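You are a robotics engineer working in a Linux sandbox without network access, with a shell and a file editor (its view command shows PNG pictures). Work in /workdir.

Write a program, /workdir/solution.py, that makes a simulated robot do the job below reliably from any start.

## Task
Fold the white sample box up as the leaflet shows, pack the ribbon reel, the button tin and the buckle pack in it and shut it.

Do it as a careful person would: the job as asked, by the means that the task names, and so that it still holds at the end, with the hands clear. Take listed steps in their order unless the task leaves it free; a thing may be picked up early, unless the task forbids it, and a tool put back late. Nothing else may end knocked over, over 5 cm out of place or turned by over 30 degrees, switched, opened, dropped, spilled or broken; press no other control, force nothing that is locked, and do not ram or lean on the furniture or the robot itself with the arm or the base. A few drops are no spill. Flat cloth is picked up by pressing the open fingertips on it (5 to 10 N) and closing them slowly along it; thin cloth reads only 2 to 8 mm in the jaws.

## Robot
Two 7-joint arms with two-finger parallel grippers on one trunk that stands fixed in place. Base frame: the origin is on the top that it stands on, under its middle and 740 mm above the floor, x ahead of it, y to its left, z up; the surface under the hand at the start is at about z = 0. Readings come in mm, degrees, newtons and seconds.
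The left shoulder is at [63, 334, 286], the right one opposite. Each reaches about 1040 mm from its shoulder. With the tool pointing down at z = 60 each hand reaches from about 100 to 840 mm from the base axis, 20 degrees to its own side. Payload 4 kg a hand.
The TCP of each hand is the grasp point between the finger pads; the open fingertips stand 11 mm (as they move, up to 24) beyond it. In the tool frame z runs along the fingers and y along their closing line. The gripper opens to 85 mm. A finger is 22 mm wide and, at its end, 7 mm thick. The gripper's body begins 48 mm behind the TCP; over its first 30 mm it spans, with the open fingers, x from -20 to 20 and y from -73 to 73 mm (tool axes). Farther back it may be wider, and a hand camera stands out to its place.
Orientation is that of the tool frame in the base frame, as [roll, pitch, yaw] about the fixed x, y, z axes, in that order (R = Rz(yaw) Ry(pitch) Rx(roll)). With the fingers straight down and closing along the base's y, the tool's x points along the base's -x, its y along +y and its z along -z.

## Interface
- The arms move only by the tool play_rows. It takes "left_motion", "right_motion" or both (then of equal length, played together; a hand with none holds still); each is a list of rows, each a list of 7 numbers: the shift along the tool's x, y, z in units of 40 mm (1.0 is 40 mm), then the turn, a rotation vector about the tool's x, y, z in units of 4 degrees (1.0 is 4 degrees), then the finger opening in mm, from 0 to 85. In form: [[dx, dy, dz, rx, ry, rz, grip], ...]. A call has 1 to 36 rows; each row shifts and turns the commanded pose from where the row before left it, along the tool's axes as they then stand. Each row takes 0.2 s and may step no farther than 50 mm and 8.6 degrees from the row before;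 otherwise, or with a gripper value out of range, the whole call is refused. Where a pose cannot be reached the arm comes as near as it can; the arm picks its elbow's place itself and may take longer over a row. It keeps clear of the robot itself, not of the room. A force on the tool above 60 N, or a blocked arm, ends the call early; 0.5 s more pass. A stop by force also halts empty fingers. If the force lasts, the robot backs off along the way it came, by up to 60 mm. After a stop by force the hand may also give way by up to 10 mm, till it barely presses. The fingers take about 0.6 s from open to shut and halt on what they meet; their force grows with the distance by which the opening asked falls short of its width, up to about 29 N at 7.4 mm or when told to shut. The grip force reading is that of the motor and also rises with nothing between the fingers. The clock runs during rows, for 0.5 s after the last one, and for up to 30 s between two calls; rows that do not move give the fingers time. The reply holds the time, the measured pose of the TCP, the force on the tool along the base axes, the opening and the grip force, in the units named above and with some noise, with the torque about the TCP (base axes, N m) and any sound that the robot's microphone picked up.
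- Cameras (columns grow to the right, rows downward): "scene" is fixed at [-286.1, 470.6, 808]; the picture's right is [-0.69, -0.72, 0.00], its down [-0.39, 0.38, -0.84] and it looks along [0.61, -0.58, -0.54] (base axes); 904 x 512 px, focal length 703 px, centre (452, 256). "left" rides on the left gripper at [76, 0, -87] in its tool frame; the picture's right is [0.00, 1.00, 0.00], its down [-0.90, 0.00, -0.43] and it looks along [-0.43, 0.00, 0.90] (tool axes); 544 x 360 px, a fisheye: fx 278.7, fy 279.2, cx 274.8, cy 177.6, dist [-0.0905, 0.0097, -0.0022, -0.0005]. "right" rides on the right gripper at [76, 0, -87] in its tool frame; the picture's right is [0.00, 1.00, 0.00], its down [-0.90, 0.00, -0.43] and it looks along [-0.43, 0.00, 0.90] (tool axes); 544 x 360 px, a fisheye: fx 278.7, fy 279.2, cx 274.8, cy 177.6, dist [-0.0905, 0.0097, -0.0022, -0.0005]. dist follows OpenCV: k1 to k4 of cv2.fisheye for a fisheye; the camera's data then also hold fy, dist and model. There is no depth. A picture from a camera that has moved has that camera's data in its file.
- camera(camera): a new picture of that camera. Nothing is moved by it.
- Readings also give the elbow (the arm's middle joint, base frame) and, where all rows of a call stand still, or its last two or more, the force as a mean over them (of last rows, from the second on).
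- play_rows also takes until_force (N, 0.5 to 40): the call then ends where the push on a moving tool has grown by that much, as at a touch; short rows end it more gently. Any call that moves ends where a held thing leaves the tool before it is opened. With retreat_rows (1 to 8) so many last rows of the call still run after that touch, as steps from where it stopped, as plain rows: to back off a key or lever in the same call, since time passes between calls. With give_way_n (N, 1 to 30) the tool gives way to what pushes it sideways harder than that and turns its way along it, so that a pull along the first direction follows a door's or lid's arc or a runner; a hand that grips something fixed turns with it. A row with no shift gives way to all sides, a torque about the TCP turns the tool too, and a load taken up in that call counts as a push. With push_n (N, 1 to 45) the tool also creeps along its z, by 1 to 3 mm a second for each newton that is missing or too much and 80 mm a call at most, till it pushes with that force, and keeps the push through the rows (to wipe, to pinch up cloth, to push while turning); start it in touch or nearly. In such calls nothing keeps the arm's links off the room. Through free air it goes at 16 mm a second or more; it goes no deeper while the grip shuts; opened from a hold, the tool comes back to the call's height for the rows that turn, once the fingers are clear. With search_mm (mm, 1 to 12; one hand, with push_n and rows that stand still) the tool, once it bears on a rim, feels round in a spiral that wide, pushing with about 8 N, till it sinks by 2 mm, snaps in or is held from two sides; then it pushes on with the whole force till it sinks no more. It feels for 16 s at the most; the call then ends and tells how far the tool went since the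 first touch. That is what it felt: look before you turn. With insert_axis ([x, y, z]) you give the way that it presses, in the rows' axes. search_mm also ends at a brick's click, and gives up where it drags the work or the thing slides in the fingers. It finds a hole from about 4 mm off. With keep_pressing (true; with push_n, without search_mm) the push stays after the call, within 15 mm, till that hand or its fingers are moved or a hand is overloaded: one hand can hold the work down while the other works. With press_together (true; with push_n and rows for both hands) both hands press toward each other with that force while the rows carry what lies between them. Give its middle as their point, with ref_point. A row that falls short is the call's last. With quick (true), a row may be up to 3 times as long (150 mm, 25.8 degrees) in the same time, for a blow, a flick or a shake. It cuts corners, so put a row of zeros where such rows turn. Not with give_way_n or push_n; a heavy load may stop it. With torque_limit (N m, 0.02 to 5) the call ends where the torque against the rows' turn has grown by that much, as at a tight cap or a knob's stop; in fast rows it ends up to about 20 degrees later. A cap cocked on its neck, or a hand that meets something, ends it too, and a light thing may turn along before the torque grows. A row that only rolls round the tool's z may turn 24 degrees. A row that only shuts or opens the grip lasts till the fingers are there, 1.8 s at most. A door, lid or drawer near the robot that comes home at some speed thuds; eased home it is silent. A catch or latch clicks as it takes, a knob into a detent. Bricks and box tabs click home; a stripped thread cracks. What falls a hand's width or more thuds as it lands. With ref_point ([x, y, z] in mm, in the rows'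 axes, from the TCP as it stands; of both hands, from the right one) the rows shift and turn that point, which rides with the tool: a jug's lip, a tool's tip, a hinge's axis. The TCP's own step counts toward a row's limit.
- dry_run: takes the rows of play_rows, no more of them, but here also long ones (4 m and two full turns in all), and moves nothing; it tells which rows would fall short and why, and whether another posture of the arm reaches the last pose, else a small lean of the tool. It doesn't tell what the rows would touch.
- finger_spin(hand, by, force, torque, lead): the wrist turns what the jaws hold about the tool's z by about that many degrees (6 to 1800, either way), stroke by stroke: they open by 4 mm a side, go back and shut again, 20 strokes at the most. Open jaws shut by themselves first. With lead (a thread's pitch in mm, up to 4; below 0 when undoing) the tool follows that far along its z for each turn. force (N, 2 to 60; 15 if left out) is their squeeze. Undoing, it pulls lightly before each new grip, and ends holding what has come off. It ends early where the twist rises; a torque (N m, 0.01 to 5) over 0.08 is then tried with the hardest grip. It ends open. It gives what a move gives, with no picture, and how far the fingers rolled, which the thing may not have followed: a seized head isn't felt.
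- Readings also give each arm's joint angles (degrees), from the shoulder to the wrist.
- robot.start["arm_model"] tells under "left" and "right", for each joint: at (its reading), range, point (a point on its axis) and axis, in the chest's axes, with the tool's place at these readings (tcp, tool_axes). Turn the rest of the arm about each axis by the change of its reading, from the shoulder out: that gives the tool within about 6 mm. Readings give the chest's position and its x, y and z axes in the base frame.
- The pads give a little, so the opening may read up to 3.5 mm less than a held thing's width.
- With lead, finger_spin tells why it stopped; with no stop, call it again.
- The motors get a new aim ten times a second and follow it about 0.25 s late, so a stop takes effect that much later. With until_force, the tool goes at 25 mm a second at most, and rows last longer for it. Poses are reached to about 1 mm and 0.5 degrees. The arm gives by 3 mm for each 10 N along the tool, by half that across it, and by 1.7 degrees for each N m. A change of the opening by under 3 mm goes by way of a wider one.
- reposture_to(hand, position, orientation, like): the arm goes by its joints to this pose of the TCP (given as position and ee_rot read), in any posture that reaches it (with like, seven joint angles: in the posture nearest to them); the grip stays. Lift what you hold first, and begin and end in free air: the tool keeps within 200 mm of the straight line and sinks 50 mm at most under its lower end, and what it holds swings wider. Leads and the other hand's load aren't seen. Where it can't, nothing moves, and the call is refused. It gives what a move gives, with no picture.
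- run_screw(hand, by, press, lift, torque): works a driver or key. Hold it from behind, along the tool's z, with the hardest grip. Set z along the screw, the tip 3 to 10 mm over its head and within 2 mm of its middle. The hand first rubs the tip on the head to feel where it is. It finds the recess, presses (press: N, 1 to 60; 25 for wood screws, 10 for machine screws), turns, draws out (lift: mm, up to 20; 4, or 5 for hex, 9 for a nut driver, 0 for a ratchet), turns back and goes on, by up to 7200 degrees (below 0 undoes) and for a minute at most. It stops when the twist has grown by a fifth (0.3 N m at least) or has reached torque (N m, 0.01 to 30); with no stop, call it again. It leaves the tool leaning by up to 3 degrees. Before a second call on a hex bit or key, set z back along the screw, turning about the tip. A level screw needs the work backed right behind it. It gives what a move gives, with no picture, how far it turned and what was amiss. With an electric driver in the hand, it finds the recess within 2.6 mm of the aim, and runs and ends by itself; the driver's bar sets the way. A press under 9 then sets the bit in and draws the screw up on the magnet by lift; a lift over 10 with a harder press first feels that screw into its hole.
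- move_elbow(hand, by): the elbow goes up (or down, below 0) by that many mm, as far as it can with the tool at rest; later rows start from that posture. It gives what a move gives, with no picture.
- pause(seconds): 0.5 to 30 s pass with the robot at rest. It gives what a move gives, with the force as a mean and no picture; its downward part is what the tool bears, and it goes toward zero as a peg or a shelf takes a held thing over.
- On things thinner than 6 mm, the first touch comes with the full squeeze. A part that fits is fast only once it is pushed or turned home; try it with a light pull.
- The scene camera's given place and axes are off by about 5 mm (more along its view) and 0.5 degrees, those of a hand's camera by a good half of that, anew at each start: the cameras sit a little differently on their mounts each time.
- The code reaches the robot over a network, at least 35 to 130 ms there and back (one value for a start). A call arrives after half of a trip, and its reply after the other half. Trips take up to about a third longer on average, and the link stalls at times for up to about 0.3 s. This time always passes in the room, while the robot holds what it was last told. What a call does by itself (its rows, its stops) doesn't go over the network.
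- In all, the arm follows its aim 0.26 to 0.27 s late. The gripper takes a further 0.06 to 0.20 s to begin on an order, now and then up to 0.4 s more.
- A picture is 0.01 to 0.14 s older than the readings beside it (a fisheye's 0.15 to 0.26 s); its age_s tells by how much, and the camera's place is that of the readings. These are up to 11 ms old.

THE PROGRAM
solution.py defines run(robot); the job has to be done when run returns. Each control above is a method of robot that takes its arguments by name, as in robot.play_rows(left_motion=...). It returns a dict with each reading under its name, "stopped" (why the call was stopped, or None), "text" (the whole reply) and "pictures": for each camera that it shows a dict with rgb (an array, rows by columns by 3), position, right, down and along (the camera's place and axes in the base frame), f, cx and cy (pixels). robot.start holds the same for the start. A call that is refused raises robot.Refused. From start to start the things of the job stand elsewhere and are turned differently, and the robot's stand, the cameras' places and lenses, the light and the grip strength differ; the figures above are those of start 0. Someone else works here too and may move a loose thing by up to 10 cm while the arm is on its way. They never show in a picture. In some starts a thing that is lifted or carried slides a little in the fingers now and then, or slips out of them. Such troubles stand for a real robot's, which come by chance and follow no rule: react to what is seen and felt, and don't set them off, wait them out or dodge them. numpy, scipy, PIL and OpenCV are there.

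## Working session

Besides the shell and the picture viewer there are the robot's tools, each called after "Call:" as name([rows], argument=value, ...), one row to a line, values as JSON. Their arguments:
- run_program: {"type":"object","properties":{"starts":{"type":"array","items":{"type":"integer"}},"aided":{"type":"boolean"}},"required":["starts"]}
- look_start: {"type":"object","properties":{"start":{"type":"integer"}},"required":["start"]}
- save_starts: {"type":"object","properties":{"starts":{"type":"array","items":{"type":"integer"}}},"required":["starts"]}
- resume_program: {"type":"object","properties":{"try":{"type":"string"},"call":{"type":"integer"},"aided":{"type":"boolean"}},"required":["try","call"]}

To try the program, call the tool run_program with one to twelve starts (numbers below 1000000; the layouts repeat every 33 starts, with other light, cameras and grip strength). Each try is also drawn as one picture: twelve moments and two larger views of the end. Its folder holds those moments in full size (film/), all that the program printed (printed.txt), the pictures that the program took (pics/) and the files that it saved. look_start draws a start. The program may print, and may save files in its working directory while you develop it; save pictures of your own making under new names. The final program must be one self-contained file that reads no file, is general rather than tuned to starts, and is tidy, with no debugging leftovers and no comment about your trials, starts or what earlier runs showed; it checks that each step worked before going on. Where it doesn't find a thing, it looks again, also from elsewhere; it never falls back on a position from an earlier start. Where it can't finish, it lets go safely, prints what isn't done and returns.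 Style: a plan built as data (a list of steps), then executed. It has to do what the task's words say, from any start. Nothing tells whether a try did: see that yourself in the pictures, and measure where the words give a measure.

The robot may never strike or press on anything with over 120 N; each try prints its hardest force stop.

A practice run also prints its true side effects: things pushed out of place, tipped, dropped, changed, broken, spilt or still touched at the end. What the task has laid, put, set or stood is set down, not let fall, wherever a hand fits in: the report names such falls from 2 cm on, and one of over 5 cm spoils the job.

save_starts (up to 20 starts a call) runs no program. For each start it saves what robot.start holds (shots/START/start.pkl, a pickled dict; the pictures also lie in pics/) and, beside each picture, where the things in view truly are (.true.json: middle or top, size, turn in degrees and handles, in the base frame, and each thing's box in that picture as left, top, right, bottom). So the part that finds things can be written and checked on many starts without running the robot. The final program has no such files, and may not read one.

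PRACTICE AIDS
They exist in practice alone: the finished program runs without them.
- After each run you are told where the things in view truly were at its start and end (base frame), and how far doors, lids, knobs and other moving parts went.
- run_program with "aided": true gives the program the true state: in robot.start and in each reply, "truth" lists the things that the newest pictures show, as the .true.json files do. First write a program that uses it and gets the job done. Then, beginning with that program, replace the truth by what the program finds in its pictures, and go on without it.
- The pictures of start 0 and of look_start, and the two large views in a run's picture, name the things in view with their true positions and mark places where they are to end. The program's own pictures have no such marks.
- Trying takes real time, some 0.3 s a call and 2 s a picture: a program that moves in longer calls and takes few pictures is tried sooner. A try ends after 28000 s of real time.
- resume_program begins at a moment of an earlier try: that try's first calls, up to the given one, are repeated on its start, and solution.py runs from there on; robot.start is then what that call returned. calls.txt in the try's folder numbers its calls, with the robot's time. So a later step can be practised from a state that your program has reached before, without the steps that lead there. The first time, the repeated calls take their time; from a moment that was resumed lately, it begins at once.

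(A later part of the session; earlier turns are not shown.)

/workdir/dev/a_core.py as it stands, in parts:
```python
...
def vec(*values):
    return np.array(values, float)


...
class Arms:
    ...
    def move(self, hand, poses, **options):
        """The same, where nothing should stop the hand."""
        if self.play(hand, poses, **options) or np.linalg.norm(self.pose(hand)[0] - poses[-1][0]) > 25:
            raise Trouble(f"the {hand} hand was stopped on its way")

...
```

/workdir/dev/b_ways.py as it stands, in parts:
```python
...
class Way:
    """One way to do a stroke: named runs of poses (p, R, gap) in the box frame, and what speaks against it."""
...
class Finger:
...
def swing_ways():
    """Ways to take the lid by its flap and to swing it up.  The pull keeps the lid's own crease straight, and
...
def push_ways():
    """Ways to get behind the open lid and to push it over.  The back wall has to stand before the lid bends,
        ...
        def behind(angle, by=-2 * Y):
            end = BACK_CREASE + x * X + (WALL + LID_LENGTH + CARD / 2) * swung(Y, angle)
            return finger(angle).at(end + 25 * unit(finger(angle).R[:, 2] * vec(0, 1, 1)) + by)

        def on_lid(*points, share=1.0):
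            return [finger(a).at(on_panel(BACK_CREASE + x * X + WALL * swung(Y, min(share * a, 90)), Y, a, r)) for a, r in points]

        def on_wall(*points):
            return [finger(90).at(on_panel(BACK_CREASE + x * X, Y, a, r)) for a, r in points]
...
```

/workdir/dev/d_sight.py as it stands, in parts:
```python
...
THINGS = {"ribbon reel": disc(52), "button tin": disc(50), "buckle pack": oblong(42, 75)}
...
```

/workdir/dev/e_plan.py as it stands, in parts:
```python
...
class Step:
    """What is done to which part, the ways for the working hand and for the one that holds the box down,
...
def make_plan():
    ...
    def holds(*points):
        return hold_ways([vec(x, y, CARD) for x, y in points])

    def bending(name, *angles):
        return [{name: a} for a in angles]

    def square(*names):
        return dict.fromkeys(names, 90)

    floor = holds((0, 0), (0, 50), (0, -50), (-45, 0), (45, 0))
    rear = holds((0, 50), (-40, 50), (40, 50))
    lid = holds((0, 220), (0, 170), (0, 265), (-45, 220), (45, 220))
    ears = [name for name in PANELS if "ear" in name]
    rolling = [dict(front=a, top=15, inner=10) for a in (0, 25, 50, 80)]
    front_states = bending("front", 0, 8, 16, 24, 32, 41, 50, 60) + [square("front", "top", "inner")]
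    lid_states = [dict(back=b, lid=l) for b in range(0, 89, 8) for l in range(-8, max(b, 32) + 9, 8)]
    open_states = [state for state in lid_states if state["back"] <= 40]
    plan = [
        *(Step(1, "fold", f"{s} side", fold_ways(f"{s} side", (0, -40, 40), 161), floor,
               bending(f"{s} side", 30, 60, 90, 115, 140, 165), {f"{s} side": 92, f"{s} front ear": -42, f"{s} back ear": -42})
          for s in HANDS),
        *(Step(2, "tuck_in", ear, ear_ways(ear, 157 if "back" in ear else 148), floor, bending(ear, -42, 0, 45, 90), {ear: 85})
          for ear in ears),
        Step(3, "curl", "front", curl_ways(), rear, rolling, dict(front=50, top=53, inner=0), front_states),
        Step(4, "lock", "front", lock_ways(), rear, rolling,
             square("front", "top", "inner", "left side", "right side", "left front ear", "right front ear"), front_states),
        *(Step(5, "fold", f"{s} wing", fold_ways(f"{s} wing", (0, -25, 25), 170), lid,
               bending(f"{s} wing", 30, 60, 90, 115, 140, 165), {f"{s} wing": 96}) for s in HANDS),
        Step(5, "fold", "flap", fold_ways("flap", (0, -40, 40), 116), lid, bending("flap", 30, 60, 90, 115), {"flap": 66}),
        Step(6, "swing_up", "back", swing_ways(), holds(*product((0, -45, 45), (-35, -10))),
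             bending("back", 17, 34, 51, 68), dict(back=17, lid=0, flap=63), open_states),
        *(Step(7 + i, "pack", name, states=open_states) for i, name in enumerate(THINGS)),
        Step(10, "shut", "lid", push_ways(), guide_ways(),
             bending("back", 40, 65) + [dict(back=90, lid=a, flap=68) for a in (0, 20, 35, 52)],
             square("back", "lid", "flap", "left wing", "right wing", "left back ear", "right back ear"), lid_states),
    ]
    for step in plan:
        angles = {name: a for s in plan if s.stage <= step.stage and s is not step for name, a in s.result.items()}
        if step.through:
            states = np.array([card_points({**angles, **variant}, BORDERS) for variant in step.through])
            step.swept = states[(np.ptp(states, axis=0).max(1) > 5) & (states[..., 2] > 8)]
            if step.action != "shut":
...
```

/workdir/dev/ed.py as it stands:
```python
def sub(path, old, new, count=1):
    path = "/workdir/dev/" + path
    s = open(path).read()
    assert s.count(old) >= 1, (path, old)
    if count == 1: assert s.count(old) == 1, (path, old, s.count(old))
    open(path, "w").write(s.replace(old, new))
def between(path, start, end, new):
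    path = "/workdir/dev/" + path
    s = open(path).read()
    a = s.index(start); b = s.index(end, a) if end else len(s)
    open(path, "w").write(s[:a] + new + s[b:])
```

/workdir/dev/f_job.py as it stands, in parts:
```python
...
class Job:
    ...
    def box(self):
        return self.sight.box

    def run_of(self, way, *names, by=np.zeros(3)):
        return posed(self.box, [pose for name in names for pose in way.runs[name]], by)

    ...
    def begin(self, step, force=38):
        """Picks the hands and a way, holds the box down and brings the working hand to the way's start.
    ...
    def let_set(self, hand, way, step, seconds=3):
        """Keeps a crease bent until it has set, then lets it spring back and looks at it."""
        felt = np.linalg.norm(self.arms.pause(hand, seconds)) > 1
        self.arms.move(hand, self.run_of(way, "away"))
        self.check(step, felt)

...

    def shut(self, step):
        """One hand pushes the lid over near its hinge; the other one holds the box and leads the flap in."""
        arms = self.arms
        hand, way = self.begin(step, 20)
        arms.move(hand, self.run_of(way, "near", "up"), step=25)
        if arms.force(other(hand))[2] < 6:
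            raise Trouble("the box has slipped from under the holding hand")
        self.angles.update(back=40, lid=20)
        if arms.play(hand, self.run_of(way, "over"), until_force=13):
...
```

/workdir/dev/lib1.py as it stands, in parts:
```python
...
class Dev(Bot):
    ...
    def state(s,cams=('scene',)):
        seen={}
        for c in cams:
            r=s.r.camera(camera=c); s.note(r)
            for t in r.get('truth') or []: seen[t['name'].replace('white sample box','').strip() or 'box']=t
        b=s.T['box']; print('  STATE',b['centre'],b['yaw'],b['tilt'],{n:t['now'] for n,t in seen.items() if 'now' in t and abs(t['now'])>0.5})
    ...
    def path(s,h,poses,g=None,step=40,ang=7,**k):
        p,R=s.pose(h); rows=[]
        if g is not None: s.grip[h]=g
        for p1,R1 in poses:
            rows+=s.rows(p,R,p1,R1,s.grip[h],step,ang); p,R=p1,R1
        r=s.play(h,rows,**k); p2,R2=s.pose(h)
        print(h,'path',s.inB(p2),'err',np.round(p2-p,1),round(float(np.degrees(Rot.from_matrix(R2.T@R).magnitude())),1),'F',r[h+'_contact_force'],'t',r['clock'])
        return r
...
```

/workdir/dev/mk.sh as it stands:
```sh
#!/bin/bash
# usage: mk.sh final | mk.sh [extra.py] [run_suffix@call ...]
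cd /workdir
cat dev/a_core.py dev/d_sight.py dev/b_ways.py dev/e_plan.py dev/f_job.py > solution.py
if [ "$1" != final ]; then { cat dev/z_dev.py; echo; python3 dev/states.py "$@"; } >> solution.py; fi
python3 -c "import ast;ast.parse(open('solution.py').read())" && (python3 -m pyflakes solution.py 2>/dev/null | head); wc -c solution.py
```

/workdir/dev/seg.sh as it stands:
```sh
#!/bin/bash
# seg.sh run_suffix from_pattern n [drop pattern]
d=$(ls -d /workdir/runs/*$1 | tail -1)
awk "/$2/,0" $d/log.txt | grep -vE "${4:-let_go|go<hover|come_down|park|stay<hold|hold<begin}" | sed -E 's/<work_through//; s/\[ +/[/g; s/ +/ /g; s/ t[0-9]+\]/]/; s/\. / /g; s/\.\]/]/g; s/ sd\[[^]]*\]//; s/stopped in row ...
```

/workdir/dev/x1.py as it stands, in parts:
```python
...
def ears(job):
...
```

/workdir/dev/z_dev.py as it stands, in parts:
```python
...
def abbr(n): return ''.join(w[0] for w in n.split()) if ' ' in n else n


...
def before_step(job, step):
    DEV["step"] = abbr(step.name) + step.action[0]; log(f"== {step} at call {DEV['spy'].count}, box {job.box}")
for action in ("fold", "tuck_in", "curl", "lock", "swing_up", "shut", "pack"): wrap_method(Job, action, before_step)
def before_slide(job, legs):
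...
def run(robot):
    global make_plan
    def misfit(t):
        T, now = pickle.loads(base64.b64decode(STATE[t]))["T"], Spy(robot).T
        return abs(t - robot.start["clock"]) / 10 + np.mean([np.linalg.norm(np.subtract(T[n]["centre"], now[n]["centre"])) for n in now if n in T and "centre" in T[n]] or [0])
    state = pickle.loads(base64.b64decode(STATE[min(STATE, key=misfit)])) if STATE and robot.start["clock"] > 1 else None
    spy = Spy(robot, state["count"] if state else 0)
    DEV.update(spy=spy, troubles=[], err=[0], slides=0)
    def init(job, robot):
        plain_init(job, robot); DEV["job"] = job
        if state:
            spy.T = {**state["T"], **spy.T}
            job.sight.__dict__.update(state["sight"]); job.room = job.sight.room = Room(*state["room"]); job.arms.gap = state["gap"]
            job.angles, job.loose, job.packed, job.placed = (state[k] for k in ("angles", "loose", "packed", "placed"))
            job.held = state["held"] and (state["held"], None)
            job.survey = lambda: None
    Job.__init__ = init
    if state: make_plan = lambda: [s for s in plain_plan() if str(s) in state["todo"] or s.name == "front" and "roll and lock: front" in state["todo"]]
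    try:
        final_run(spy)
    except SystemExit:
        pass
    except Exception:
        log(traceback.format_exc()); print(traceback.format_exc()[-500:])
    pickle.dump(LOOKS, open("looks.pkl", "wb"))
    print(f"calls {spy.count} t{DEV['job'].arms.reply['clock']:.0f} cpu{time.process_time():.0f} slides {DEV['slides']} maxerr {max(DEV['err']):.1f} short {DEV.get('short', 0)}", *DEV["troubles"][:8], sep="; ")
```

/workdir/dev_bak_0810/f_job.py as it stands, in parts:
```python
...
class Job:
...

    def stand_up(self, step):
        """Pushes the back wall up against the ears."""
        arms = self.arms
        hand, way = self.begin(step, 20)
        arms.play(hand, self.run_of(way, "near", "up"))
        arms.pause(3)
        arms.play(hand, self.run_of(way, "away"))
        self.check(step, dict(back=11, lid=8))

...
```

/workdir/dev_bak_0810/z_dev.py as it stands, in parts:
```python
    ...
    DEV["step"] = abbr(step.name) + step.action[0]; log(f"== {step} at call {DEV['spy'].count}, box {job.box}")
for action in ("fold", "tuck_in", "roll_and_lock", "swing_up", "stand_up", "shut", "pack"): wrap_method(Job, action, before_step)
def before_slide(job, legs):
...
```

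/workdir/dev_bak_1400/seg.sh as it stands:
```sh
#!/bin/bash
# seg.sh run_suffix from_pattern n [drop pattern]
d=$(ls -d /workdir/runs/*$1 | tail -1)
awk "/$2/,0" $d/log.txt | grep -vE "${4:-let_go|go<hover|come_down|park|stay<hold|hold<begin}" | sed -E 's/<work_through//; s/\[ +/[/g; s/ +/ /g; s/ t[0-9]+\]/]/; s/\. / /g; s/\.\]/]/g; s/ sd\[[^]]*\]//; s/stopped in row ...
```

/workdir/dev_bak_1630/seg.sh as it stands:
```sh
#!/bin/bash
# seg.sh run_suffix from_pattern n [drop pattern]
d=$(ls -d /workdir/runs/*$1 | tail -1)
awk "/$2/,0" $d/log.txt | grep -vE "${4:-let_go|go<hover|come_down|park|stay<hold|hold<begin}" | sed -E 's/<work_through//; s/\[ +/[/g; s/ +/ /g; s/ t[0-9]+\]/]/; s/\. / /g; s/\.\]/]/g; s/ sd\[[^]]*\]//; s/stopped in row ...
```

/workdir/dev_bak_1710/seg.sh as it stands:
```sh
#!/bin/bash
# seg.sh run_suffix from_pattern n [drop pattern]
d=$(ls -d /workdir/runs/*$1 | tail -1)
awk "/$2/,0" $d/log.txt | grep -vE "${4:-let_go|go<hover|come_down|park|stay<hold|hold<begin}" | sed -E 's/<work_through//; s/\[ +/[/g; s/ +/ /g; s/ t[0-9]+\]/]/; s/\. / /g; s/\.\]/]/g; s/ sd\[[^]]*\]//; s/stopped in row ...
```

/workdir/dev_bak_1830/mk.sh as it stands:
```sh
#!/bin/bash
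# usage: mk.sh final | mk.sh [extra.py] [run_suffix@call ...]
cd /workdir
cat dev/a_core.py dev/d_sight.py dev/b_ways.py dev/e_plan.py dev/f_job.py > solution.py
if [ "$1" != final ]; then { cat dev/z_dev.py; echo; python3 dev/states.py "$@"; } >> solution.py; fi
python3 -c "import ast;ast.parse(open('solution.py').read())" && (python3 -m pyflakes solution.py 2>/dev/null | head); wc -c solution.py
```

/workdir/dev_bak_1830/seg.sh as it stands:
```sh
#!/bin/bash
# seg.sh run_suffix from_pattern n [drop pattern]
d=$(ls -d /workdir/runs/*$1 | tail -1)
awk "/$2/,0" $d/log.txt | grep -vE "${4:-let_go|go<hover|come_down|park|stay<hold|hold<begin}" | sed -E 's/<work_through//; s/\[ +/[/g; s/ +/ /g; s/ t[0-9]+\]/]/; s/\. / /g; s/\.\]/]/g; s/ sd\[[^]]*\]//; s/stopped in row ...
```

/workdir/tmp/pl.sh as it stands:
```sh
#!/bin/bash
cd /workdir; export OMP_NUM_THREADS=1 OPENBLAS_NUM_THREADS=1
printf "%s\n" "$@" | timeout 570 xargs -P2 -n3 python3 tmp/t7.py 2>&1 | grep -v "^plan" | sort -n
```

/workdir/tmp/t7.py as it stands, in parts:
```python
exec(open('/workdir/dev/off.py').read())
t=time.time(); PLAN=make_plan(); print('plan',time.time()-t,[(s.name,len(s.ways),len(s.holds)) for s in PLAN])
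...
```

View /workdir/pics/leaf2.png

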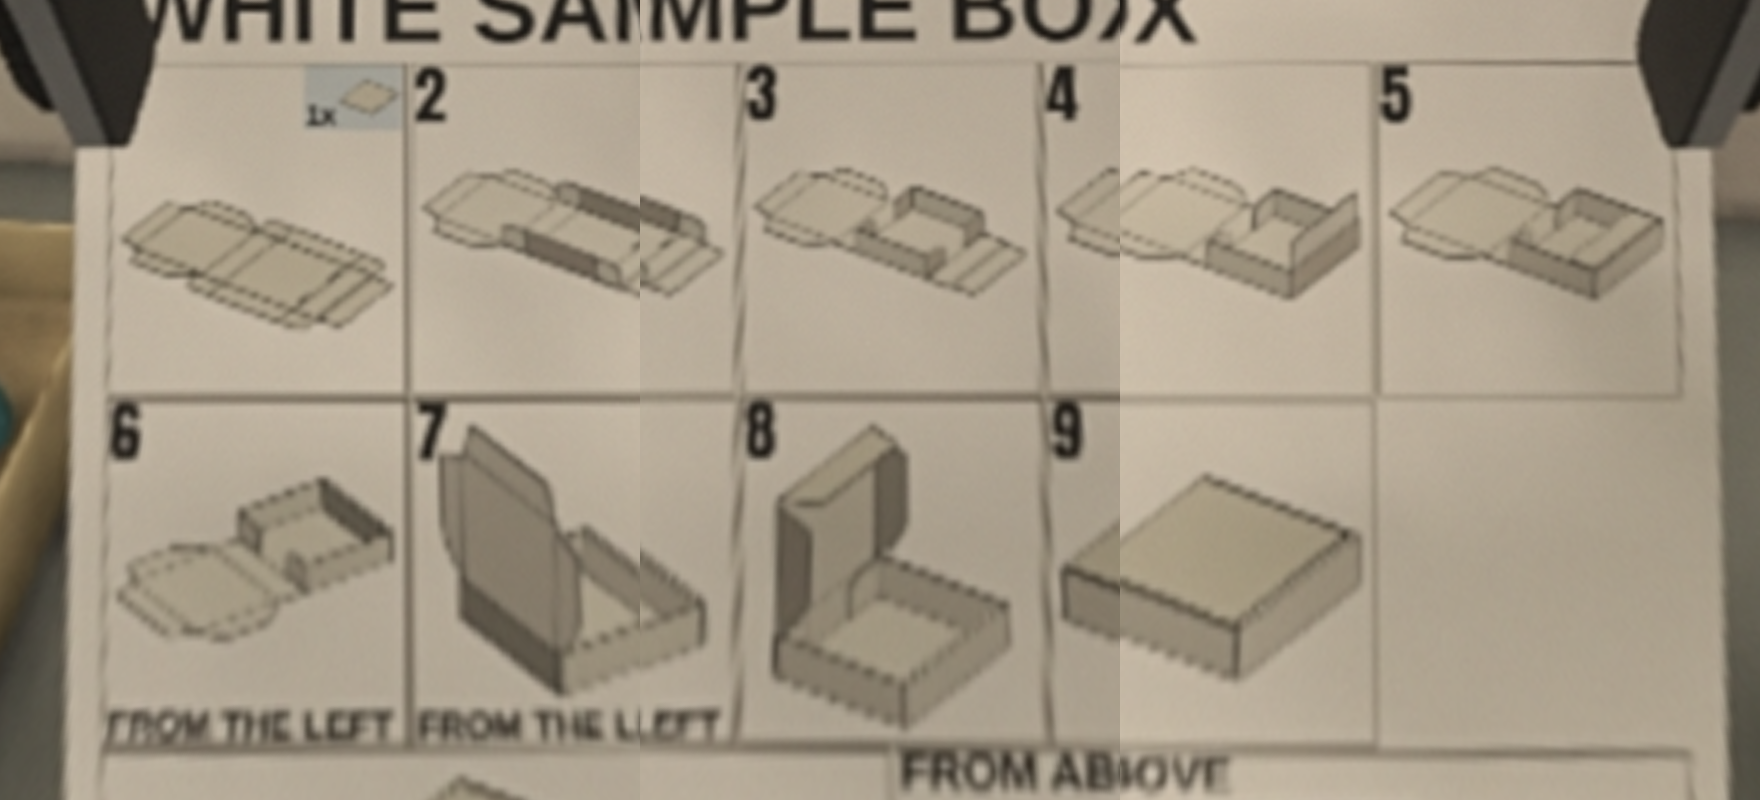

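```bash
cd /workdir; cp -r dev dev_bak_1950; sed -n '/^def push_ways/,/^def guide_ways/p' dev/b_ways.py | head -40; cat dev/states.py; grep -E "^== (swing|pack: ribbon|slide)" runs/083_start{66,69,63,71}/log.txt | cut -c1-120; ls runs/083_start66/state*
```

```text
def push_ways():
    """Ways to get behind the open lid and to push it over.  The back wall has to stand before the lid bends,
    so the hand leans back, raises the lid clear of its own body and goes round the hinge to that wall.
    It eases off before it goes up to the lid again, or its friction would lift the box."""
    ways = []
    for x, side, lean in product((0, -45, 45), (0, -15, 15, -30, 30), (40, 30)):
        def finger(angle):
            return Finger(-Y, 180, np.interp(angle, (10, 50, 100, 140), (10, lean, lean, 22)), side=side)

        def behind(angle, by=-2 * Y):
            end = BACK_CREASE + x * X + (WALL + LID_LENGTH + CARD / 2) * swung(Y, angle)
            return finger(angle).at(end + 25 * unit(finger(angle).R[:, 2] * vec(0, 1, 1)) + by)

        def on_lid(*points, share=1.0):
            return [finger(a).at(on_panel(BACK_CREASE + x * X + WALL * swung(Y, min(share * a, 90)), Y, a, r)) for a, r in points]

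        def on_wall(*points):
            return [finger(90).at(on_panel(BACK_CREASE + x * X, Y, a, r)) for a, r in points]
        level = 90 - lean
        up = [behind(a) for a in np.linspace(10, level - 3, 6)]
        up += on_lid((level + 10, 138), (level + 21, 125), (level + 29, 70), (level + 29, 25), share=0.75)
        up += on_wall((48, 64), (32, 56), (32, 42), (50, 42), (70, 42), (90, 42))
        ways.append(Way(
            (abs(side) + 40 - lean) / 20, near=[behind(10, vec(0, 25, 110)), behind(10, vec(0, 25, 0))], up=up,
            over=on_wall((68, 42), (68, 75)) + on_lid((92, 25), (100, 35), (110, 42), (120, 48), (130, 55), (138, 62), (145, 68)),
            lower=on_lid((152, 70)), tuck=on_lid((158, 70), (163, 70), (168, 70)),
            home=on_lid((174, 70), (180, 70)), front=on_lid((180, 130))))
    return ways


def guide_ways():
import sys, glob, base64
S, extra = {}, ""
for a in sys.argv[1:]:
    if a.endswith(".py"): extra += open(a).read()
    elif "@" in a:
        suf, c = a.split("@"); d = sorted(glob.glob(f"/workdir/runs/*{suf}"))[-1]
        t = [float(l.split()[1]) for l in open(d + "/calls.txt") if l.split()[0] == c][0]
        S[t] = base64.b64encode(open(f"{d}/state{int(c):04d}.pkl", "rb").read()).decode()
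print("STATE =", repr(S)); print(extra)
runs/083_start66/log.txt:== slide right [96.5  0.  52. ] [ 460.5 -270.7   10.9]->[ 360.5 -130.7 -134.1] (31)
runs/083_start66/log.txt:== swing up: back at call 367, box [ 361.6 -134.3 -135.4]
runs/083_start66/log.txt:== pack: ribbon reel at call 394, box [ 357.6 -129.  -135.1]
runs/083_start69/log.txt:== slide left [-96.5   0.   52. ] [294.3 430.  140.8]->[334.3 390.  135.8] (3)
runs/083_start69/log.txt:== slide left [ 96.5 -45.   52. ] [334.1 382.7 134.6]->[274.1 282.7 -25.4] (34)
runs/083_start69/log.txt:== swing up: back at call 388, box [275.7 286.4 -25.1]
runs/083_start69/log.txt:== pack: ribbon reel at call 419, box [273.7 278.  -25.2]
runs/083_start63/log.txt:== slide right [-96.5   0.   52. ] [214.7 145.3   9.8]->[219.7 145.3 -25.2] (8) right [-96.5 -4
runs/083_start63/log.txt:== slide left [96.5 55.1 49.8] [212.1 206.  -45.5]->[ 232.1  246.  -180.5] (28) left [-96.5   0
runs/083_start63/log.txt:== slide right [-96.5  55.1  49.8] [ 249.4  379.3 -195.7]->[169.4 139.3 -55.7] (34) left [96.5 
runs/083_start63/log.txt:== swing up: back at call 471, box [232.8  80.3 -15.6]
runs/083_start63/log.txt:== pack: ribbon reel at call 502, box [231.   78.2 -15.4]
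runs/083_start71/log.txt:== slide left [96.5  0.  52. ] [323.5 437.5 103.8]->[363.5 377.5 128.8] (6)
runs/083_start71/log.txt:== slide left [96.5  0.  52. ] [364.2 382.6 128.1]->[304.2 202.6 -21.9] (31)
runs/083_start71/log.txt:== swing up: back at call 357, box [305.7 204.9 -21.5]
runs/083_start71/log.txt:== pack: ribbon reel at call 387, box [302.1 198.9 -21.2]
runs/083_start66/state0017.pkl
runs/083_start66/state0056.pkl
runs/083_start66/state0116.pkl
runs/083_start66/state0129.pkl
runs/083_start66/state0158.pkl
runs/083_start66/state0171.pkl
runs/083_start66/state0199.pkl
runs/083_start66/state0247.pkl
runs/083_start66/state0267.pkl
runs/083_start66/state0305.pkl
runs/083_start66/state0328.pkl
runs/083_start66/state0367.pkl
runs/083_start66/state0394.pkl
runs/083_start66/state0418.pkl
runs/083_start66/state0439.pkl
runs/083_start66/state0461.pkl
runs/083_start66/state0503.pkl
runs/083_start66/state0540.pkl
runs/083_start66/state0577.pkl
runs/083_start66/state0615.pkl
runs/083_start66/state0652.pkl
```

```bash
cd /workdir; cat > tmp/ed1.py <<'EOF'
import sys; sys.path.insert(0,'/workdir/dev')
from ed import *
between('b_ways.py', 'def push_ways():', '''    ways = []
    for x, side, lean in product((0, -45, 45), (0, -15, 15, -30, 30), (40, 30)):''', '''def push_ways(shutting):
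    """Ways to get behind the open lid and to stand the back wall up, then to leave again or to push the lid over.
    That wall has to stand before the lid bends, so the hand leans back, raises the lid clear of its own body and
    goes round the hinge.  It eases off before it goes up to the lid again, or its friction would lift the box."""
''')
between('b_ways.py', '''        level = 90 - lean
''', '''    return ways


def guide_ways''', '''        level, first = 90 - lean, 18 if shutting else 10
        up = [behind(a) for a in np.linspace(first, level - 3, 6)]
        up += on_lid((level + 10, 138), (level + 21, 125), (level + 29, 70), (level + 29, 25), share=0.75)
        up += on_wall((48, 64), (32, 56), (32, 42), (50, 42), (70, 42), (90, 42))
        runs = dict(near=[behind(first, vec(0, 25, h)) for h in (110, 0)], up=up)
        if shutting:
            runs.update(over=on_wall((68, 42), (68, 75)) + on_lid((92, 25), (100, 35), (110, 42), (120, 48), (130, 55), (138, 62), (145, 68)),
                        lower=on_lid((152, 70)), tuck=on_lid((158, 70), (163, 70), (168, 70)),
                        home=on_lid((174, 70), (180, 70)), front=on_lid((180, 130)))
        else:
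            runs.update(away=up[-2:0:-1] + runs["near"][::-1])
        ways.append(Way((abs(side) + 40 - lean) / 20, **runs))
''')
between('e_plan.py', '''        Step(6, "swing_up"''', '''             bending("back", 40, 65) + [dict''', '''        Step(6, "swing_up", "back", swing_ways(), fore, bending("back", 17, 34, 51, 68), dict(back=17, lid=0, flap=63), open_states),
        Step(7, "stand_up", "back", push_ways(False), fore, bending("back", 40, 65, 90), dict(back=35, lid=0), open_states),
        *(Step(8 + i, "pack", name, states=open_states) for i, name in enumerate(THINGS)),
        Step(11, "shut", "lid", push_ways(True), guide_ways(),
''')
sub('e_plan.py', '''    rear = holds((0, 50), (-40, 50), (40, 50))
''', '''    rear = holds((0, 50), (-40, 50), (40, 50))
    fore = holds(*product((0, -45, 45), (-35, -10)))
''')
sub('e_plan.py', 'state["back"] <= 40', 'state["back"] <= 56')
sub('f_job.py', '''    def shut(self, step):''', '''    def stand_up(self, step):
        """Pushes the back wall upright, against its ears."""
        hand, way = self.begin(step, 25)
        self.arms.move(hand, self.run_of(way, "near", "up"), step=25)
        self.let_set(hand, way, step, 4)

    def shut(self, step):''')
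sub('z_dev.py', '''or s.name == "front" and "roll and lock: front" in state["todo"]]''', '''or s.action == "stand_up" and "pack: ribbon reel" in state["todo"] and state["angles"].get("back", 0) < 25]''')
sub('z_dev.py', '''"swing_up", "shut"''', '''"swing_up", "stand_up", "shut"''')
sub('z_dev.py', '''abbr(step.name) + step.action[0]''', '''abbr(step.name) + step.action[:2]''')
EOF
python3 tmp/ed1.py; dev/mk.sh 083_start66@394 083_start69@419; cat tmp/t7.py | head -50
```

```text
363703 solution.py
exec(open('/workdir/dev/off.py').read())
t=time.time(); PLAN=make_plan(); print('plan',time.time()-t,[(s.name,len(s.ways),len(s.holds)) for s in PLAN])
def simulate(n,room,d,draw=True):
    t0=time.time(); pose=d['box'].copy(); angles={}; todo=list(PLAN); rnd=np.random.default_rng(n//1000); log=[]; boxes=[(pose,(0,0,0))]; pts=[]
    final={k:a for s in PLAN if s.stage<7 for k,a in s.result.items()}
    names=list(THINGS)
    for s in todo:
        if s.action=='pack':
            i=names.index(s.name)
            around=np.vstack([vec(0,0,-999)]+[thing_points(k,d['things'][k],9) for k in names[i+1:]])
            card=np.vstack([raised(final)]+[thing_points(k,vec(*SLOTS[k][:2],90),3) for k in names[:i]])
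            s.ways=carry_ways(s.name,d['things'][s.name],9,around,card,room)
    fresh=True
    while todo:
        stage=[s for s in todo if s.stage==todo[0].stage]
        costs=[choose(s,pose,room)[0] for s in stage]; k=int(np.argmin(costs))
        walls=bool(wall_ways(angles))
        first=walls and fresh
        if costs[k]>(5 if walls else 8) or (first and worth(todo,pose,room)<len(todo)*(GAIN-3)):
            fresh=not walls
            legs=best_slide(todo,pose,angles,room,rnd)
            if legs:
                pose=legs[-1][2][-1]+rnd.normal(size=3)*vec(2,2,0.7); boxes.append((pose,[(255,0,0),(0,160,0),(0,0,255),(200,0,200),(0,150,200)][(len(boxes)-1)%5])); log.append('>>'+''.join(h[0].upper()+str(len(p)) for h,g,p in legs))
                pts+=[(p,boxes[-1][1]) for *_,P in legs for p in P]
                costs=[choose(s,pose,room)[0] for s in stage]; k=int(np.argmin(costs))
            if not np.isfinite(costs[k]):
                if legs and len(log)<40: continue
                log.append('STUCK '+str(stage[k])+str(len(stage[k].ways))); break
        fresh=fresh and not walls
        log.append(''.join(w[0] for w in stage[k].name.split())+f'{costs[k]:.0f}'); angles.update(stage[k].result); todo.remove(stage[k])
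    print(n,f'{time.time()-t0:.0f}s',' '.join(log),flush=True)
    return draw_room(room,boxes,str(n),pts=pts)
if __name__=='__main__':
    for n in map(int,sys.argv[1:]):
        room,d=load_room(n%1000); cv2.imwrite(f'tmp/plan{n}.png',simulate(n,room,d))
```

Call:
resume_program(try="083_start66", call=394, aided=true)

```text
start 66: the program ran to its end; ended at 771 s after 139 calls; force stops 0; side effects: none; picture: runs/084_start66/film.png
truly, at the start (base frame, mm): white sample box middle [462.0, -267.0, 2.0], turned 12.0 degrees; ribbon reel middle [793.0, -621.0, 19.0], turned 44.0 degrees; white sample box inside top [461.0, -265.0, 3.0], turned 12.0 degrees; button tin middle [735.0, -559.0, 18.0], turned 44.0 degrees; buckle pack middle [667.0, -488.0, 18.0], turned 44.0 degrees; sample box leaflet middle [281.0, -534.0, 133.0], turned 152.0 degrees; white sample box lid middle [416.0, -52.0, 2.0], turned to -0.0 degrees (shut 90.0, open 0.0); white sample box lid flap middle [395.0, 48.0, 2.0], turned to 0.0 degrees (shut 90.0, open 0.0); white sample box left lid wing middle [306.0, -72.0, 2.0], turned to 0.0 degrees (shut 90.0, open 0.0); white sample box right lid wing middle [525.0, -26.0, 2.0], turned to 0.0 degrees (shut 90.0, open 0.0); white sample box back wall middle [438.0, -157.0, 2.0], turned to -0.0 degrees (shut 90.0, open 0.0); white sample box left back ear middle [319.0, -183.0, 2.0], turned to 0.0 degrees (shut 90.0, open 0.0); white sample box right back ear middle [558.0, -132.0, 2.0], turned to 0.0 degrees (shut 90.0, open 0.0); white sample box left front ear middle [366.0, -402.0, 2.0], turned to -0.0 degrees (shut 90.0, open 0.0); white sample box inner wall middle [497.0, -433.0, 2.0], turned to -0.0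 degrees (shut 90.0, open 0.0); white sample box wall top middle [491.0, -405.0, 2.0], turned to -0.0 degrees (shut 90.0, open 0.0)
truly, at the end (base frame, mm): white sample box wall top middle [294.0, -73.0, 53.0], turned to 91.1 degrees (shut 90.0, open 0.0); white sample box back wall middle [422.0, -187.0, 27.0], turned to 87.7 degrees (shut 90.0, open 0.0); white sample box lid middle [362.0, -133.0, 49.0], turned to 94.6 degrees (shut 90.0, open 0.0); white sample box front wall middle [292.0, -70.0, 27.0], turned to 89.4 degrees (shut 90.0, open 0.0); white sample box inner wall middle [297.0, -75.0, 27.0], turned to 88.1 degrees (shut 90.0, open 0.0); white sample box left lid wing middle [420.0, -65.0, 29.0], turned to 97.1 degrees (shut 90.0, open 0.0); white sample box left side middle [421.0, -57.0, 27.0], turned to 90.0 degrees (shut 90.0, open 0.0); white sample box right side middle [292.0, -200.0, 27.0], turned to 89.9 degrees (shut 90.0, open 0.0)
truly, parts that move: white sample box lid turns from 90 (shut) to 0 (open) degrees: -0 at the start, -1.5 to 94.6 on the way, 94.6 at the end; white sample box lid flap turns from 90 (shut) to 0 (open) degrees: 0 at the start, 0 to 115.3 on the way, 85.1 at the end; white sample box left lid wing turns from 90 (shut) to 0 (open) degrees: 0 at the start, 0 to 167.2 on the way, 97.1 at the end; white sample box right lid wing turns from 90 (shut) to 0 (open) degrees: 0 at the start, 0 to 167.9 on the way, 97.7 at the end; white sample box back wall turns from 90 (shut) to 0 (open) degrees: -0 at the start, -0.2 to 90.5 on the way, 87.7 at the end; white sample box left back ear turns from 90 (shut) to 0 (open) degrees: 0 at the start, -73.8 to 152.5 on the way, 89.5 at the end; white sample box right back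 ear turns from 90 (shut) to 0 (open) degrees: 0 at the start, -69.5 to 155.5 on the way, 89.5 at the end; white sample box left front ear turns from 90 (shut) to 0 (open) degrees: -0 at the start, -73.8 to 144 on the way, 89.6 at the end
The box is folded, packed and shut.
calls 533 t771 cpu11 slides 0 maxerr 3.3 short 0
```

```bash
cd /workdir; D='let_go|go<hover|stay<hold|hold<begin|reach<|<reach|raise_el|park|release|search|come_down|travel'; W=150 dev/seg.sh 084_start66 "== stand" 12 "$D"; grep -E "^==|fit@|favours" runs/084_start66/log.txt | sed -E 's/\[ +/[/g; s/ +/ /g; s/ sd\[[^]]*\]//' | cut -c1-120; W=150 dev/seg.sh 084_start66 "== shut" 30 "$D|fit@" 
```

```text
== stand up: back at call 394, box [357.6 -129 -135.1]
 fit@405 share 0.83 n483 moved[-1.7 1.6 -0 ] ERR[-2.1 2.6 -0.1] 
 fit@415 share 0.81 n360 moved[0.4 0.2 -0.1] ERR[-1.7 2.8 -0.2] 
 DRY every row is in reach
 [417] move<begin R[0.7 333.6 146.2] F[-0.2 -0.1 0.2] g0 H24 | 
 [418] move<stand_up R[-0.5 114.6 52.1] F[-1.1 4.5 -2.2] g0 H25 | lid=0 back=90 lbe=90 rbe=90
 [419] pause<let_set R[-0.4 114.4 52.1] F[-0.6 4 -1.8] g0 H24 | 
 [420] move<let_set R[-0.2 333.5 144.6] F[0.1 0.4 0.5] g0 H26 | back=39 lbe=86 rbe=88
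 favours 0.74
 fit@423 share 0.83 n169 moved[0.7 -1.1 0 ] ERR[-1 1.7 -0.2] 
== pack: ribbon reel at call 423, box [357 -128.3 -135.2]
 find ribbon reel@427 [793 -620 0] score 0.88 true [793.0, -621.0, 19.0] yaw 44.0 tilt 0
== stand up: back at call 394, box [357.6 -129. -135.1]
 fit@405 share 0.83 n483 moved[-1.7 1.6 -0. ] ERR[-2.1 2.6 -0.1] 
 fit@415 share 0.81 n360 moved[0.4 0.2 -0.1] ERR[-1.7 2.8 -0.2] 
 favours 0.74
 fit@423 share 0.83 n169 moved[0.7 -1.1 0. ] ERR[-1. 1.7 -0.2] 
== pack: ribbon reel at call 423, box [357. -128.3 -135.2]
 fit@440 share 0.74 n346 moved[1.4 -1.4 -0. ] ERR[1.4 0.3 -0.2] 
== pack: button tin at call 447, box [358.4 -129.7 -135.2]
 fit@462 share 0.81 n374 moved[-0. 0.3 -0. ] ERR[1.4 -0.4 -0.2] 
== pack: buckle pack at call 468, box [358.4 -129.4 -135.2]
 fit@482 share 0.76 n420 moved[0.2 -0.1 0. ] ERR[1.6 -0.5 -0.2] 
== shut: lid at call 488, box [358.6 -129.5 -135.2]
 fit@493 share 0.84 n494 moved[-0.5 0.6 0.1] ERR[1.1 0.1 -0.1] 
 fit@503 share 0.75 n375 moved[0. -0.3 -0.1] ERR[0.1 0.8 -0.1] 
 fit@529 share 0.72 n337 moved[-0.5 0.3 3.3]
== shut: lid at call 488, box [358.6 -129.5 -135.2]
 [505] move<begin R[-47.1 327.2 177.9] F[-0.8 0.5 -0.4] g0 H20 | 
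 [506] move<shut R[-44.1 112.2 53.8] F[-1.8 2.8 -0.5] g0 H20 | back=89 lbe=90
 [507] shut R[-43.9 50.7 111.3] F[0.4 1.8 0.9] g0 H19 | lid=54
 [508] move<shut L[35.3 -139.5 94.9] F[-0.1 -0.6 0 ] g0 E96/30 | rbe=90
 [509] move<shut R[-44.3 45.2 104.4] F[0.8 0.9 1.6] g0 E97/29 | lid=60
 [510] move<shut L[34.4 -80.1 86.2] F[0.5 -2.6 -0.7] g0 E103/31 | flap=100
 [511] shut R[-45.6 42.1 98.8] F[0.1 2.7 5 ] g0 E102/32 | lid=66 flap=109
 [512] move<shut L[35.7 -84.7 84.2] F[-0.2 -0.9 0.1] g0 E88/30 | flap=104 box[357 -129 -132]
 [513] shut R[-45.4 40.3 95.6] F[-0.6 1.7 8.8] g0 E91/28 | lid=69 flap=106
 [514] move<shut L[35.4 -89.5 83.9] F[1.2 -1.6 -2 ] g0 E70/29 | flap=103
 [515] shut R[-45 38.2 88 ] F[0.6 2.8 11.1] g0 E70/28 | lid=79
 [516] move<shut L[34.1 -138.1 103.1] F[-0.4 0.2 0.3] g0 E96/29 | lid=85 flap=94
 [517] shut R[-44.3 36.1 79.7] F[-0.5 0.5 3.4] g0 E95/25 | lid=90 flap=90
 [518] shut R[-44 35.8 78.2] F[0.4 -0.4 2.3] g0 E95/29 touch | lid=92 flap=88
 [519] pause<shut L[34.2 -138.2 102.6] F[-0.1 -0 -0.1] g0 R[-44.6 36 78.3] F[0.7 0.3 1.5] g0 E95/30 | 
 [520] shut R[-44 36.4 118.2] F[0.1 0.3 0.1] g0 E95/29 | lid=94 flap=86
 [521] move<shut R[-45 -26 112.3] F[0.4 0.6 0 ] g0 E95/25 | 
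 [522] touch<shut R[-46 -25.1 75.8] F[0.1 -0.1 1 ] g0 E95/19 touch | 
 [523] shut R[-45 -26.3 127.1] F[-0.4 -0.8 -0.1] g0 E95/22 | 
 likeliest {} true {'back': 88, 'lid': 95}
```

```bash
cd /workdir; sed -i 's/dict(back=35, lid=0), open_states/dict(back=38, lid=0), open_states/' dev/e_plan.py; sed -i 's/s.stage<7 for/s.stage<8 for/' tmp/t7.py; dev/mk.sh; tmp/pl.sh 114 118 131 122 100 103 109 117
```

```text
113471 solution.py
           ~~~~~~~~~^^^^^^^^
    room,d=load_room(n%1000); cv2.imwrite(f'tmp/plan{n}.png',simulate(n,room,d))
  File "/workdir/tmp/t7.py", line 35, in <module>
  File "<string>", line 36, in load_room
FileNotFoundError: [Errno 2] No such file or directory: '/workdir/tmp/room109.pkl'
Traceback (most recent call last):
100 68s rs1 >>R10 ls1 lfe1 rfe1 rbe1 lbe1 f1 f1 f1 rw2 lw2 b1 b1 rr2 bt2 bp0 l1
103 16s ls2 >>L3 rs1 rfe1 lbe2 lfe2 >>L34 rbe1 f1 f1 f1 rw2 lw2 b1 b0 rr2 bt0 bp2 l1
114 47s rs5 >>L8 ls2 rbe2 >>R21 rfe2 lfe2 >>L23R12 lbe1 >>R24R3 f5 f3 lw2 >>R25 f2 >>L24R14 rw2 b2 b2 rr2 bt0 bp0 l3
118 13s ls5 >>L18R23R7 rs2 lfe1 rfe2 >>R35 rbe1 lbe2 >>R12 f1 f3 f2 rw2 lw2 b2 b0 rr3 bt2 bp0 l2
122 34s ls7 >>R26 rs2 rfe1 lfe3 >>L27 lbe2 rbe3 f2 f2 >>L31 lw2 f5 rw5 b2 b0 rr0 bt2 bp3 l2
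131 26s >>R2 rs2 >>R3R4L18 ls2 rbe1 rfe1 lbe5 >>R27 lfe2 f3 f2 f2 >>R30L3 lw3 rw3 b2 b1 rr2 bt3 bp4 l1
```

Call:
run_program(starts=[75,76,77,78,82,83,86,87,88,93,97,80], aided=true)

```text
start 75: the program ran to its end; ended at 1002 s after 665 calls; force stops 0; side effects: none; picture: runs/085_start75/film.png
truly, at the start (base frame, mm): white sample box middle [162.0, -147.0, 2.0], turned -165.0 degrees; ribbon reel middle [256.0, 179.0, 19.0], turned 105.0 degrees; white sample box inside top [163.0, -149.0, 3.0], turned -165.0 degrees; button tin middle [174.0, 157.0, 18.0], turned 105.0 degrees; buckle pack middle [79.0, 131.0, 18.0], turned 105.0 degrees; sample box leaflet middle [522.0, -162.0, 133.0], turned -110.0 degrees; teal t-shirt middle [527.0, 304.0, 36.0]; sample basket middle [520.0, 300.0, 30.0], turned -90.0 degrees; white sample box left back ear middle [310.0, -223.0, 2.0], turned to 0.0 degrees (shut 90.0, open 0.0); white sample box left lid wing middle [329.0, -332.0, 2.0], turned to 0.0 degrees (shut 90.0, open 0.0); white sample box left front ear middle [250.0, -7.0, 2.0], turned to -0.0 degrees (shut 90.0, open 0.0); white sample box left side middle [280.0, -115.0, 2.0], turned to 0.0 degrees (shut 90.0, open 0.0); trimmings board middle [164.0, 154.0, 5.0], turned 105.0 degrees; white sample box back wall middle [192.0, -256.0, 2.0], turned to -0.0 degrees (shut 90.0, open 0.0); white sample box lid middle [221.0, -359.0, 2.0], turned to 0.0 degrees (shut 90.0, open 0.0); white sample box inner wall middle [117.0, 16.0, 2.0], turned to -0.0 degrees (shut 90.0, open 0.0)
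truly, at the end (base frame, mm): white sample box middle [235.0, -317.0, 2.0], turned -178.0 degrees; white sample box wall top middle [231.0, -234.0, 52.0], turned to 93.3 degrees (shut 90.0, open 0.0); sample box leaflet middle [522.0, -162.0, 133.0], turned -110.0 degrees; white sample box back wall middle [239.0, -405.0, 27.0], turned to 87.7 degrees (shut 90.0, open 0.0); white sample box front wall middle [231.0, -231.0, 27.0], turned to 89.5 degrees (shut 90.0, open 0.0); white sample box lid middle [235.0, -324.0, 49.0], turned to 94.6 degrees (shut 90.0, open 0.0); white sample box inner wall middle [232.0, -238.0, 27.0], turned to 85.9 degrees (shut 90.0, open 0.0); white sample box lid flap middle [232.0, -242.0, 25.0], turned to 85.1 degrees (shut 90.0, open 0.0); white sample box left side middle [331.0, -313.0, 27.0], turned to 89.9 degrees (shut 90.0, open 0.0); white sample box right side middle [139.0, -321.0, 27.0], turned to 91.4 degrees (shut 90.0, open 0.0); checked neckerchief middle [542.0, -718.0, 21.0]; trimmings board middle [164.0, 154.0, 5.0], turned 105.0 degrees
truly, parts that move: white sample box left back ear turns from 90 (shut) to 0 (open) degrees: 0 at the start, -75.9 to 159.9 on the way, 89.5 at the end; white sample box left lid wing turns from 90 (shut) to 0 (open) degrees: 0 at the start, 0 to 166 on the way, 96.8 at the end; white sample box left front ear turns from 90 (shut) to 0 (open) degrees: -0 at the start, -76 to 141.8 on the way, 89.6 at the end; white sample box left side turns from 90 (shut) to 0 (open) degrees: 0 at the start, 0 to 160.2 on the way, 89.9 at the end; white sample box back wall turns from 90 (shut) to 0 (open) degrees: -0 at the start, -0.6 to 90.6 on the way, 87.7 at the end; white sample box lid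 turns from 90 (shut) to 0 (open) degrees: 0 at the start, -1.6 to 94.6 on the way, 94.6 at the end; white sample box inner wall turns from 90 (shut) to 0 (open) degrees: -0 at the start, -1.6 to 108.4 on the way, 85.9 at the end; white sample box front wall turns from 90 (shut) to 0 (open) degrees: -0 at the start, -0.1 to 90.5 on the way, 89.5 at the end
The box is folded, packed and shut.
calls 665 t1002 cpu105 slides 6 maxerr 3.7 short 0; 544:btpa:moved

start 76: the program ran to its end; ended at 996 s after 681 calls; force stops 0; side effects: none; picture: runs/085_start76/film.png
truly, at the start (base frame, mm): white sample box middle [124.0, 124.0, 2.0], turned 118.0 degrees; ribbon reel middle [327.0, 296.0, 19.0], turned 23.0 degrees; white sample box inside top [122.0, 124.0, 3.0], turned 118.0 degrees; button tin middle [294.0, 375.0, 18.0], turned 23.0 degrees; buckle pack middle [255.0, 465.0, 18.0], turned 23.0 degrees; sample box leaflet middle [380.0, -97.0, 133.0], turned -147.0 degrees; white sample box left front ear middle [280.0, 69.0, 2.0], turned to -0.0 degrees (shut 90.0, open 0.0); trimmings board middle [290.0, 384.0, 5.0], turned 23.0 degrees; white sample box left side middle [181.0, 16.0, 2.0], turned to 0.0 degrees (shut 90.0, open 0.0); white sample box inner wall middle [274.0, 204.0, 2.0], turned to -0.0 degrees (shut 90.0, open 0.0); white sample box wall top middle [248.0, 190.0, 2.0], turned to -0.0 degrees (shut 90.0, open 0.0); white sample box front wall middle [223.0, 177.0, 2.0], turned to -0.0 degrees (shut 90.0, open 0.0); white sample box left back ear middle [82.0, -36.0, 2.0], turned to 0.0 degrees (shut 90.0, open 0.0)
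truly, at the end (base frame, mm): white sample box wall top middle [68.0, -156.0, 52.0], turned to 91.3 degrees (shut 90.0, open 0.0); white sample box back wall middle [-103.0, -172.0, 27.0], turned to 87.7 degrees (shut 90.0, open 0.0); white sample box front wall middle [71.0, -156.0, 27.0], turned to 89.4 degrees (shut 90.0, open 0.0); white sample box inner wall middle [64.0, -157.0, 27.0], turned to 87.9 degrees (shut 90.0, open 0.0); white sample box lid flap middle [59.0, -157.0, 25.0], turned to 85.1 degrees (shut 90.0, open 0.0); white sample box lid middle [-23.0, -165.0, 49.0], turned to 94.6 degrees (shut 90.0, open 0.0); white sample box right side middle [-25.0, -68.0, 27.0], turned to 90.1 degrees (shut 90.0, open 0.0); white sample box right lid wing middle [-28.0, -76.0, 29.0], turned to 98.2 degrees (shut 90.0, open 0.0); sample box leaflet middle [380.0, -97.0, 133.0], turned -147.0 degrees; white sample box left side middle [-7.0, -260.0, 27.0], turned to 89.9 degrees (shut 90.0, open 0.0)
truly, parts that move: white sample box left front ear turns from 90 (shut) to 0 (open) degrees: -0 at the start, -72.9 to 148 on the way, 89.6 at the end; white sample box left side turns from 90 (shut) to 0 (open) degrees: 0 at the start, 0 to 159.2 on the way, 89.9 at the end; white sample box inner wall turns from 90 (shut) to 0 (open) degrees: -0 at the start, -0 to 108.7 on the way, 87.9 at the end; white sample box wall top turns from 90 (shut) to 0 (open) degrees: -0 at the start, -0 to 96.8 on the way, 91.3 at the end; white sample box front wall turns from 90 (shut) to 0 (open) degrees: -0 at the start, -0 to 90.6 on the way, 89.4 at the end; white sample box left back ear turns from 90 (shut) to 0 (open) degrees: 0 at the start, -72.9 to 156.4 on the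 way, 89.5 at the end; white sample box back wall turns from 90 (shut) to 0 (open) degrees: -0 at the start, -0.2 to 90.6 on the way, 87.7 at the end; white sample box right front ear turns from 90 (shut) to 0 (open) degrees: -0 at the start, -73 to 145.5 on the way, 89.6 at the end
The box is folded, packed and shut.
calls 681 t996 cpu123 slides 4 maxerr 2.7 short 0; 588:bppa:the buckle pack slipped from the fingers

start 77: the program ran to its end; ended at 978 s after 650 calls; force stops 0; side effects: none; picture: runs/085_start77/film.png
truly, at the start (base frame, mm): white sample box middle [168.0, 135.0, 2.0], turned 9.0 degrees; ribbon reel middle [266.0, -120.0, 19.0], turned 114.0 degrees; white sample box inside top [168.0, 137.0, 3.0], turned 9.0 degrees; button tin middle [188.0, -155.0, 18.0], turned 114.0 degrees; buckle pack middle [99.0, -195.0, 18.0], turned 114.0 degrees; white sample box right side middle [289.0, 154.0, 2.0], turned to 0.0 degrees (shut 90.0, open 0.0); white sample box right front ear middle [306.0, 43.0, 2.0], turned to -0.0 degrees (shut 90.0, open 0.0); white sample box right back ear middle [272.0, 264.0, 2.0], turned to 0.0 degrees (shut 90.0, open 0.0); trimmings board middle [179.0, -159.0, 5.0], turned 114.0 degrees; white sample box front wall middle [185.0, 24.0, 2.0], turned to -0.0 degrees (shut 90.0, open 0.0); white sample box wall top middle [190.0, -4.0, 2.0], turned to -0.0 degrees (shut 90.0, open 0.0); white sample box right lid wing middle [245.0, 372.0, 2.0], turned to 0.0 degrees (shut 90.0, open 0.0); white sample box inner wall middle [194.0, -32.0, 2.0], turned to -0.0 degrees (shut 90.0, open 0.0); white sample box back wall middle [151.0, 246.0, 2.0], turned to -0.0 degrees (shut 90.0, open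 0.0)
truly, at the end (base frame, mm): white sample box middle [242.0, 371.0, 2.0], turned 163.0 degrees; ribbon reel middle [266.0, -120.0, 19.0], turned 114.0 degrees; white sample box inside top [242.0, 369.0, 3.0], turned 163.0 degrees; button tin middle [188.0, -155.0, 18.0], turned 114.0 degrees; buckle pack middle [99.0, -195.0, 18.0], turned 114.0 degrees; white sample box left back ear middle [285.0, 266.0, 30.0], turned to 81.2 degrees (shut 90.0, open 0.0); white sample box left lid wing middle [286.0, 125.0, 2.0], turned to 0.0 degrees (shut 90.0, open 0.0); white sample box lid middle [180.0, 160.0, 2.0], turned to -0.0 degrees (shut 90.0, open 0.0); white sample box back wall middle [210.0, 263.0, 2.0], turned to 0.0 degrees (shut 90.0, open 0.0); white sample box right back ear middle [151.0, 308.0, 29.0], turned to 85.5 degrees (shut 90.0, open 0.0); white sample box left side middle [337.0, 342.0, 27.0], turned to 84.4 degrees (shut 90.0, open 0.0); white sample box lid flap middle [150.0, 62.0, 2.0], turned to 0.1 degrees (shut 90.0, open 0.0); white sample box right lid wing middle [71.0, 189.0, 2.0], turned to 0.0 degrees (shut 90.0, open 0.0); white sample box right side middle [148.0, 399.0, 27.0], turned to 85.9 degrees (shut 90.0, open 0.0); white sample box left front ear middle [334.0, 435.0, 30.0], turned to 81.1 degrees (shut 90.0, open 0.0); white sample box right front ear middle [200.0, 474.0, 29.0], turned to 82.6 degrees (shut 90.0, open 0.0)
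truly, parts that move: white sample box right side turns from 90 (shut) to 0 (open) degrees: 0 at the start, 0 to 160.5 on the way, 85.9 at the end; white sample box right front ear turns from 90 (shut) to 0 (open) degrees: -0 at the start, -77 to 146.2 on the way, 82.6 at the end; white sample box right back ear turns from 90 (shut) to 0 (open) degrees: 0 at the start, -76.9 to 151.9 on the way, 85.5 at the end; white sample box front wall turns from 90 (shut) to 0 (open) degrees: -0 at the start, -0.1 to 44.5 on the way, 18 at the end; white sample box wall top turns from 90 (shut) to 0 (open) degrees: -0 at the start, -0 to 26.2 on the way, 12.8 at the end; white sample box right lid wing turns from 90 (shut) to 0 (open) degrees: 0 at the start, 0 to 0.1 on the way, 0 at the end; white sample box inner wall turns from 90 (shut) to 0 (open) degrees: -0 at the start, -1.6 to 8.8 on the way, 1 at the end; white sample box back wall turns from 90 (shut) to 0 (open) degrees: -0 at the start, -1 to 0.4 on the way, 0 at the end
Stopped: the front wall's edge keeps slipping off the finger.  Not done: curl: front, lock: front, fold: left wing, fold: right wing, fold: flap, swing up: back, stand up: back, pack: ribbon reel, pack: button tin, pack: buckle pack, shut: lid.
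calls 650 t978 cpu94 slides 2 maxerr 6.6 short 0; 246:frontcu:the front has not stayed where it should; 320:frontcu:the front wall's edge keeps slipping off; 399:frontcu:the front wall's edge keeps slipping off; 484:frontcu:the front wall's edge keeps slipping off; 566:frontcu:the front wall's edge keeps slipping off; 644:frontcu:the front wall's edge keeps slipping off

start 78: the program ran to its end; ended at 820 s after 568 calls; force stops 0; side effects: none; picture: runs/085_start78/film.png
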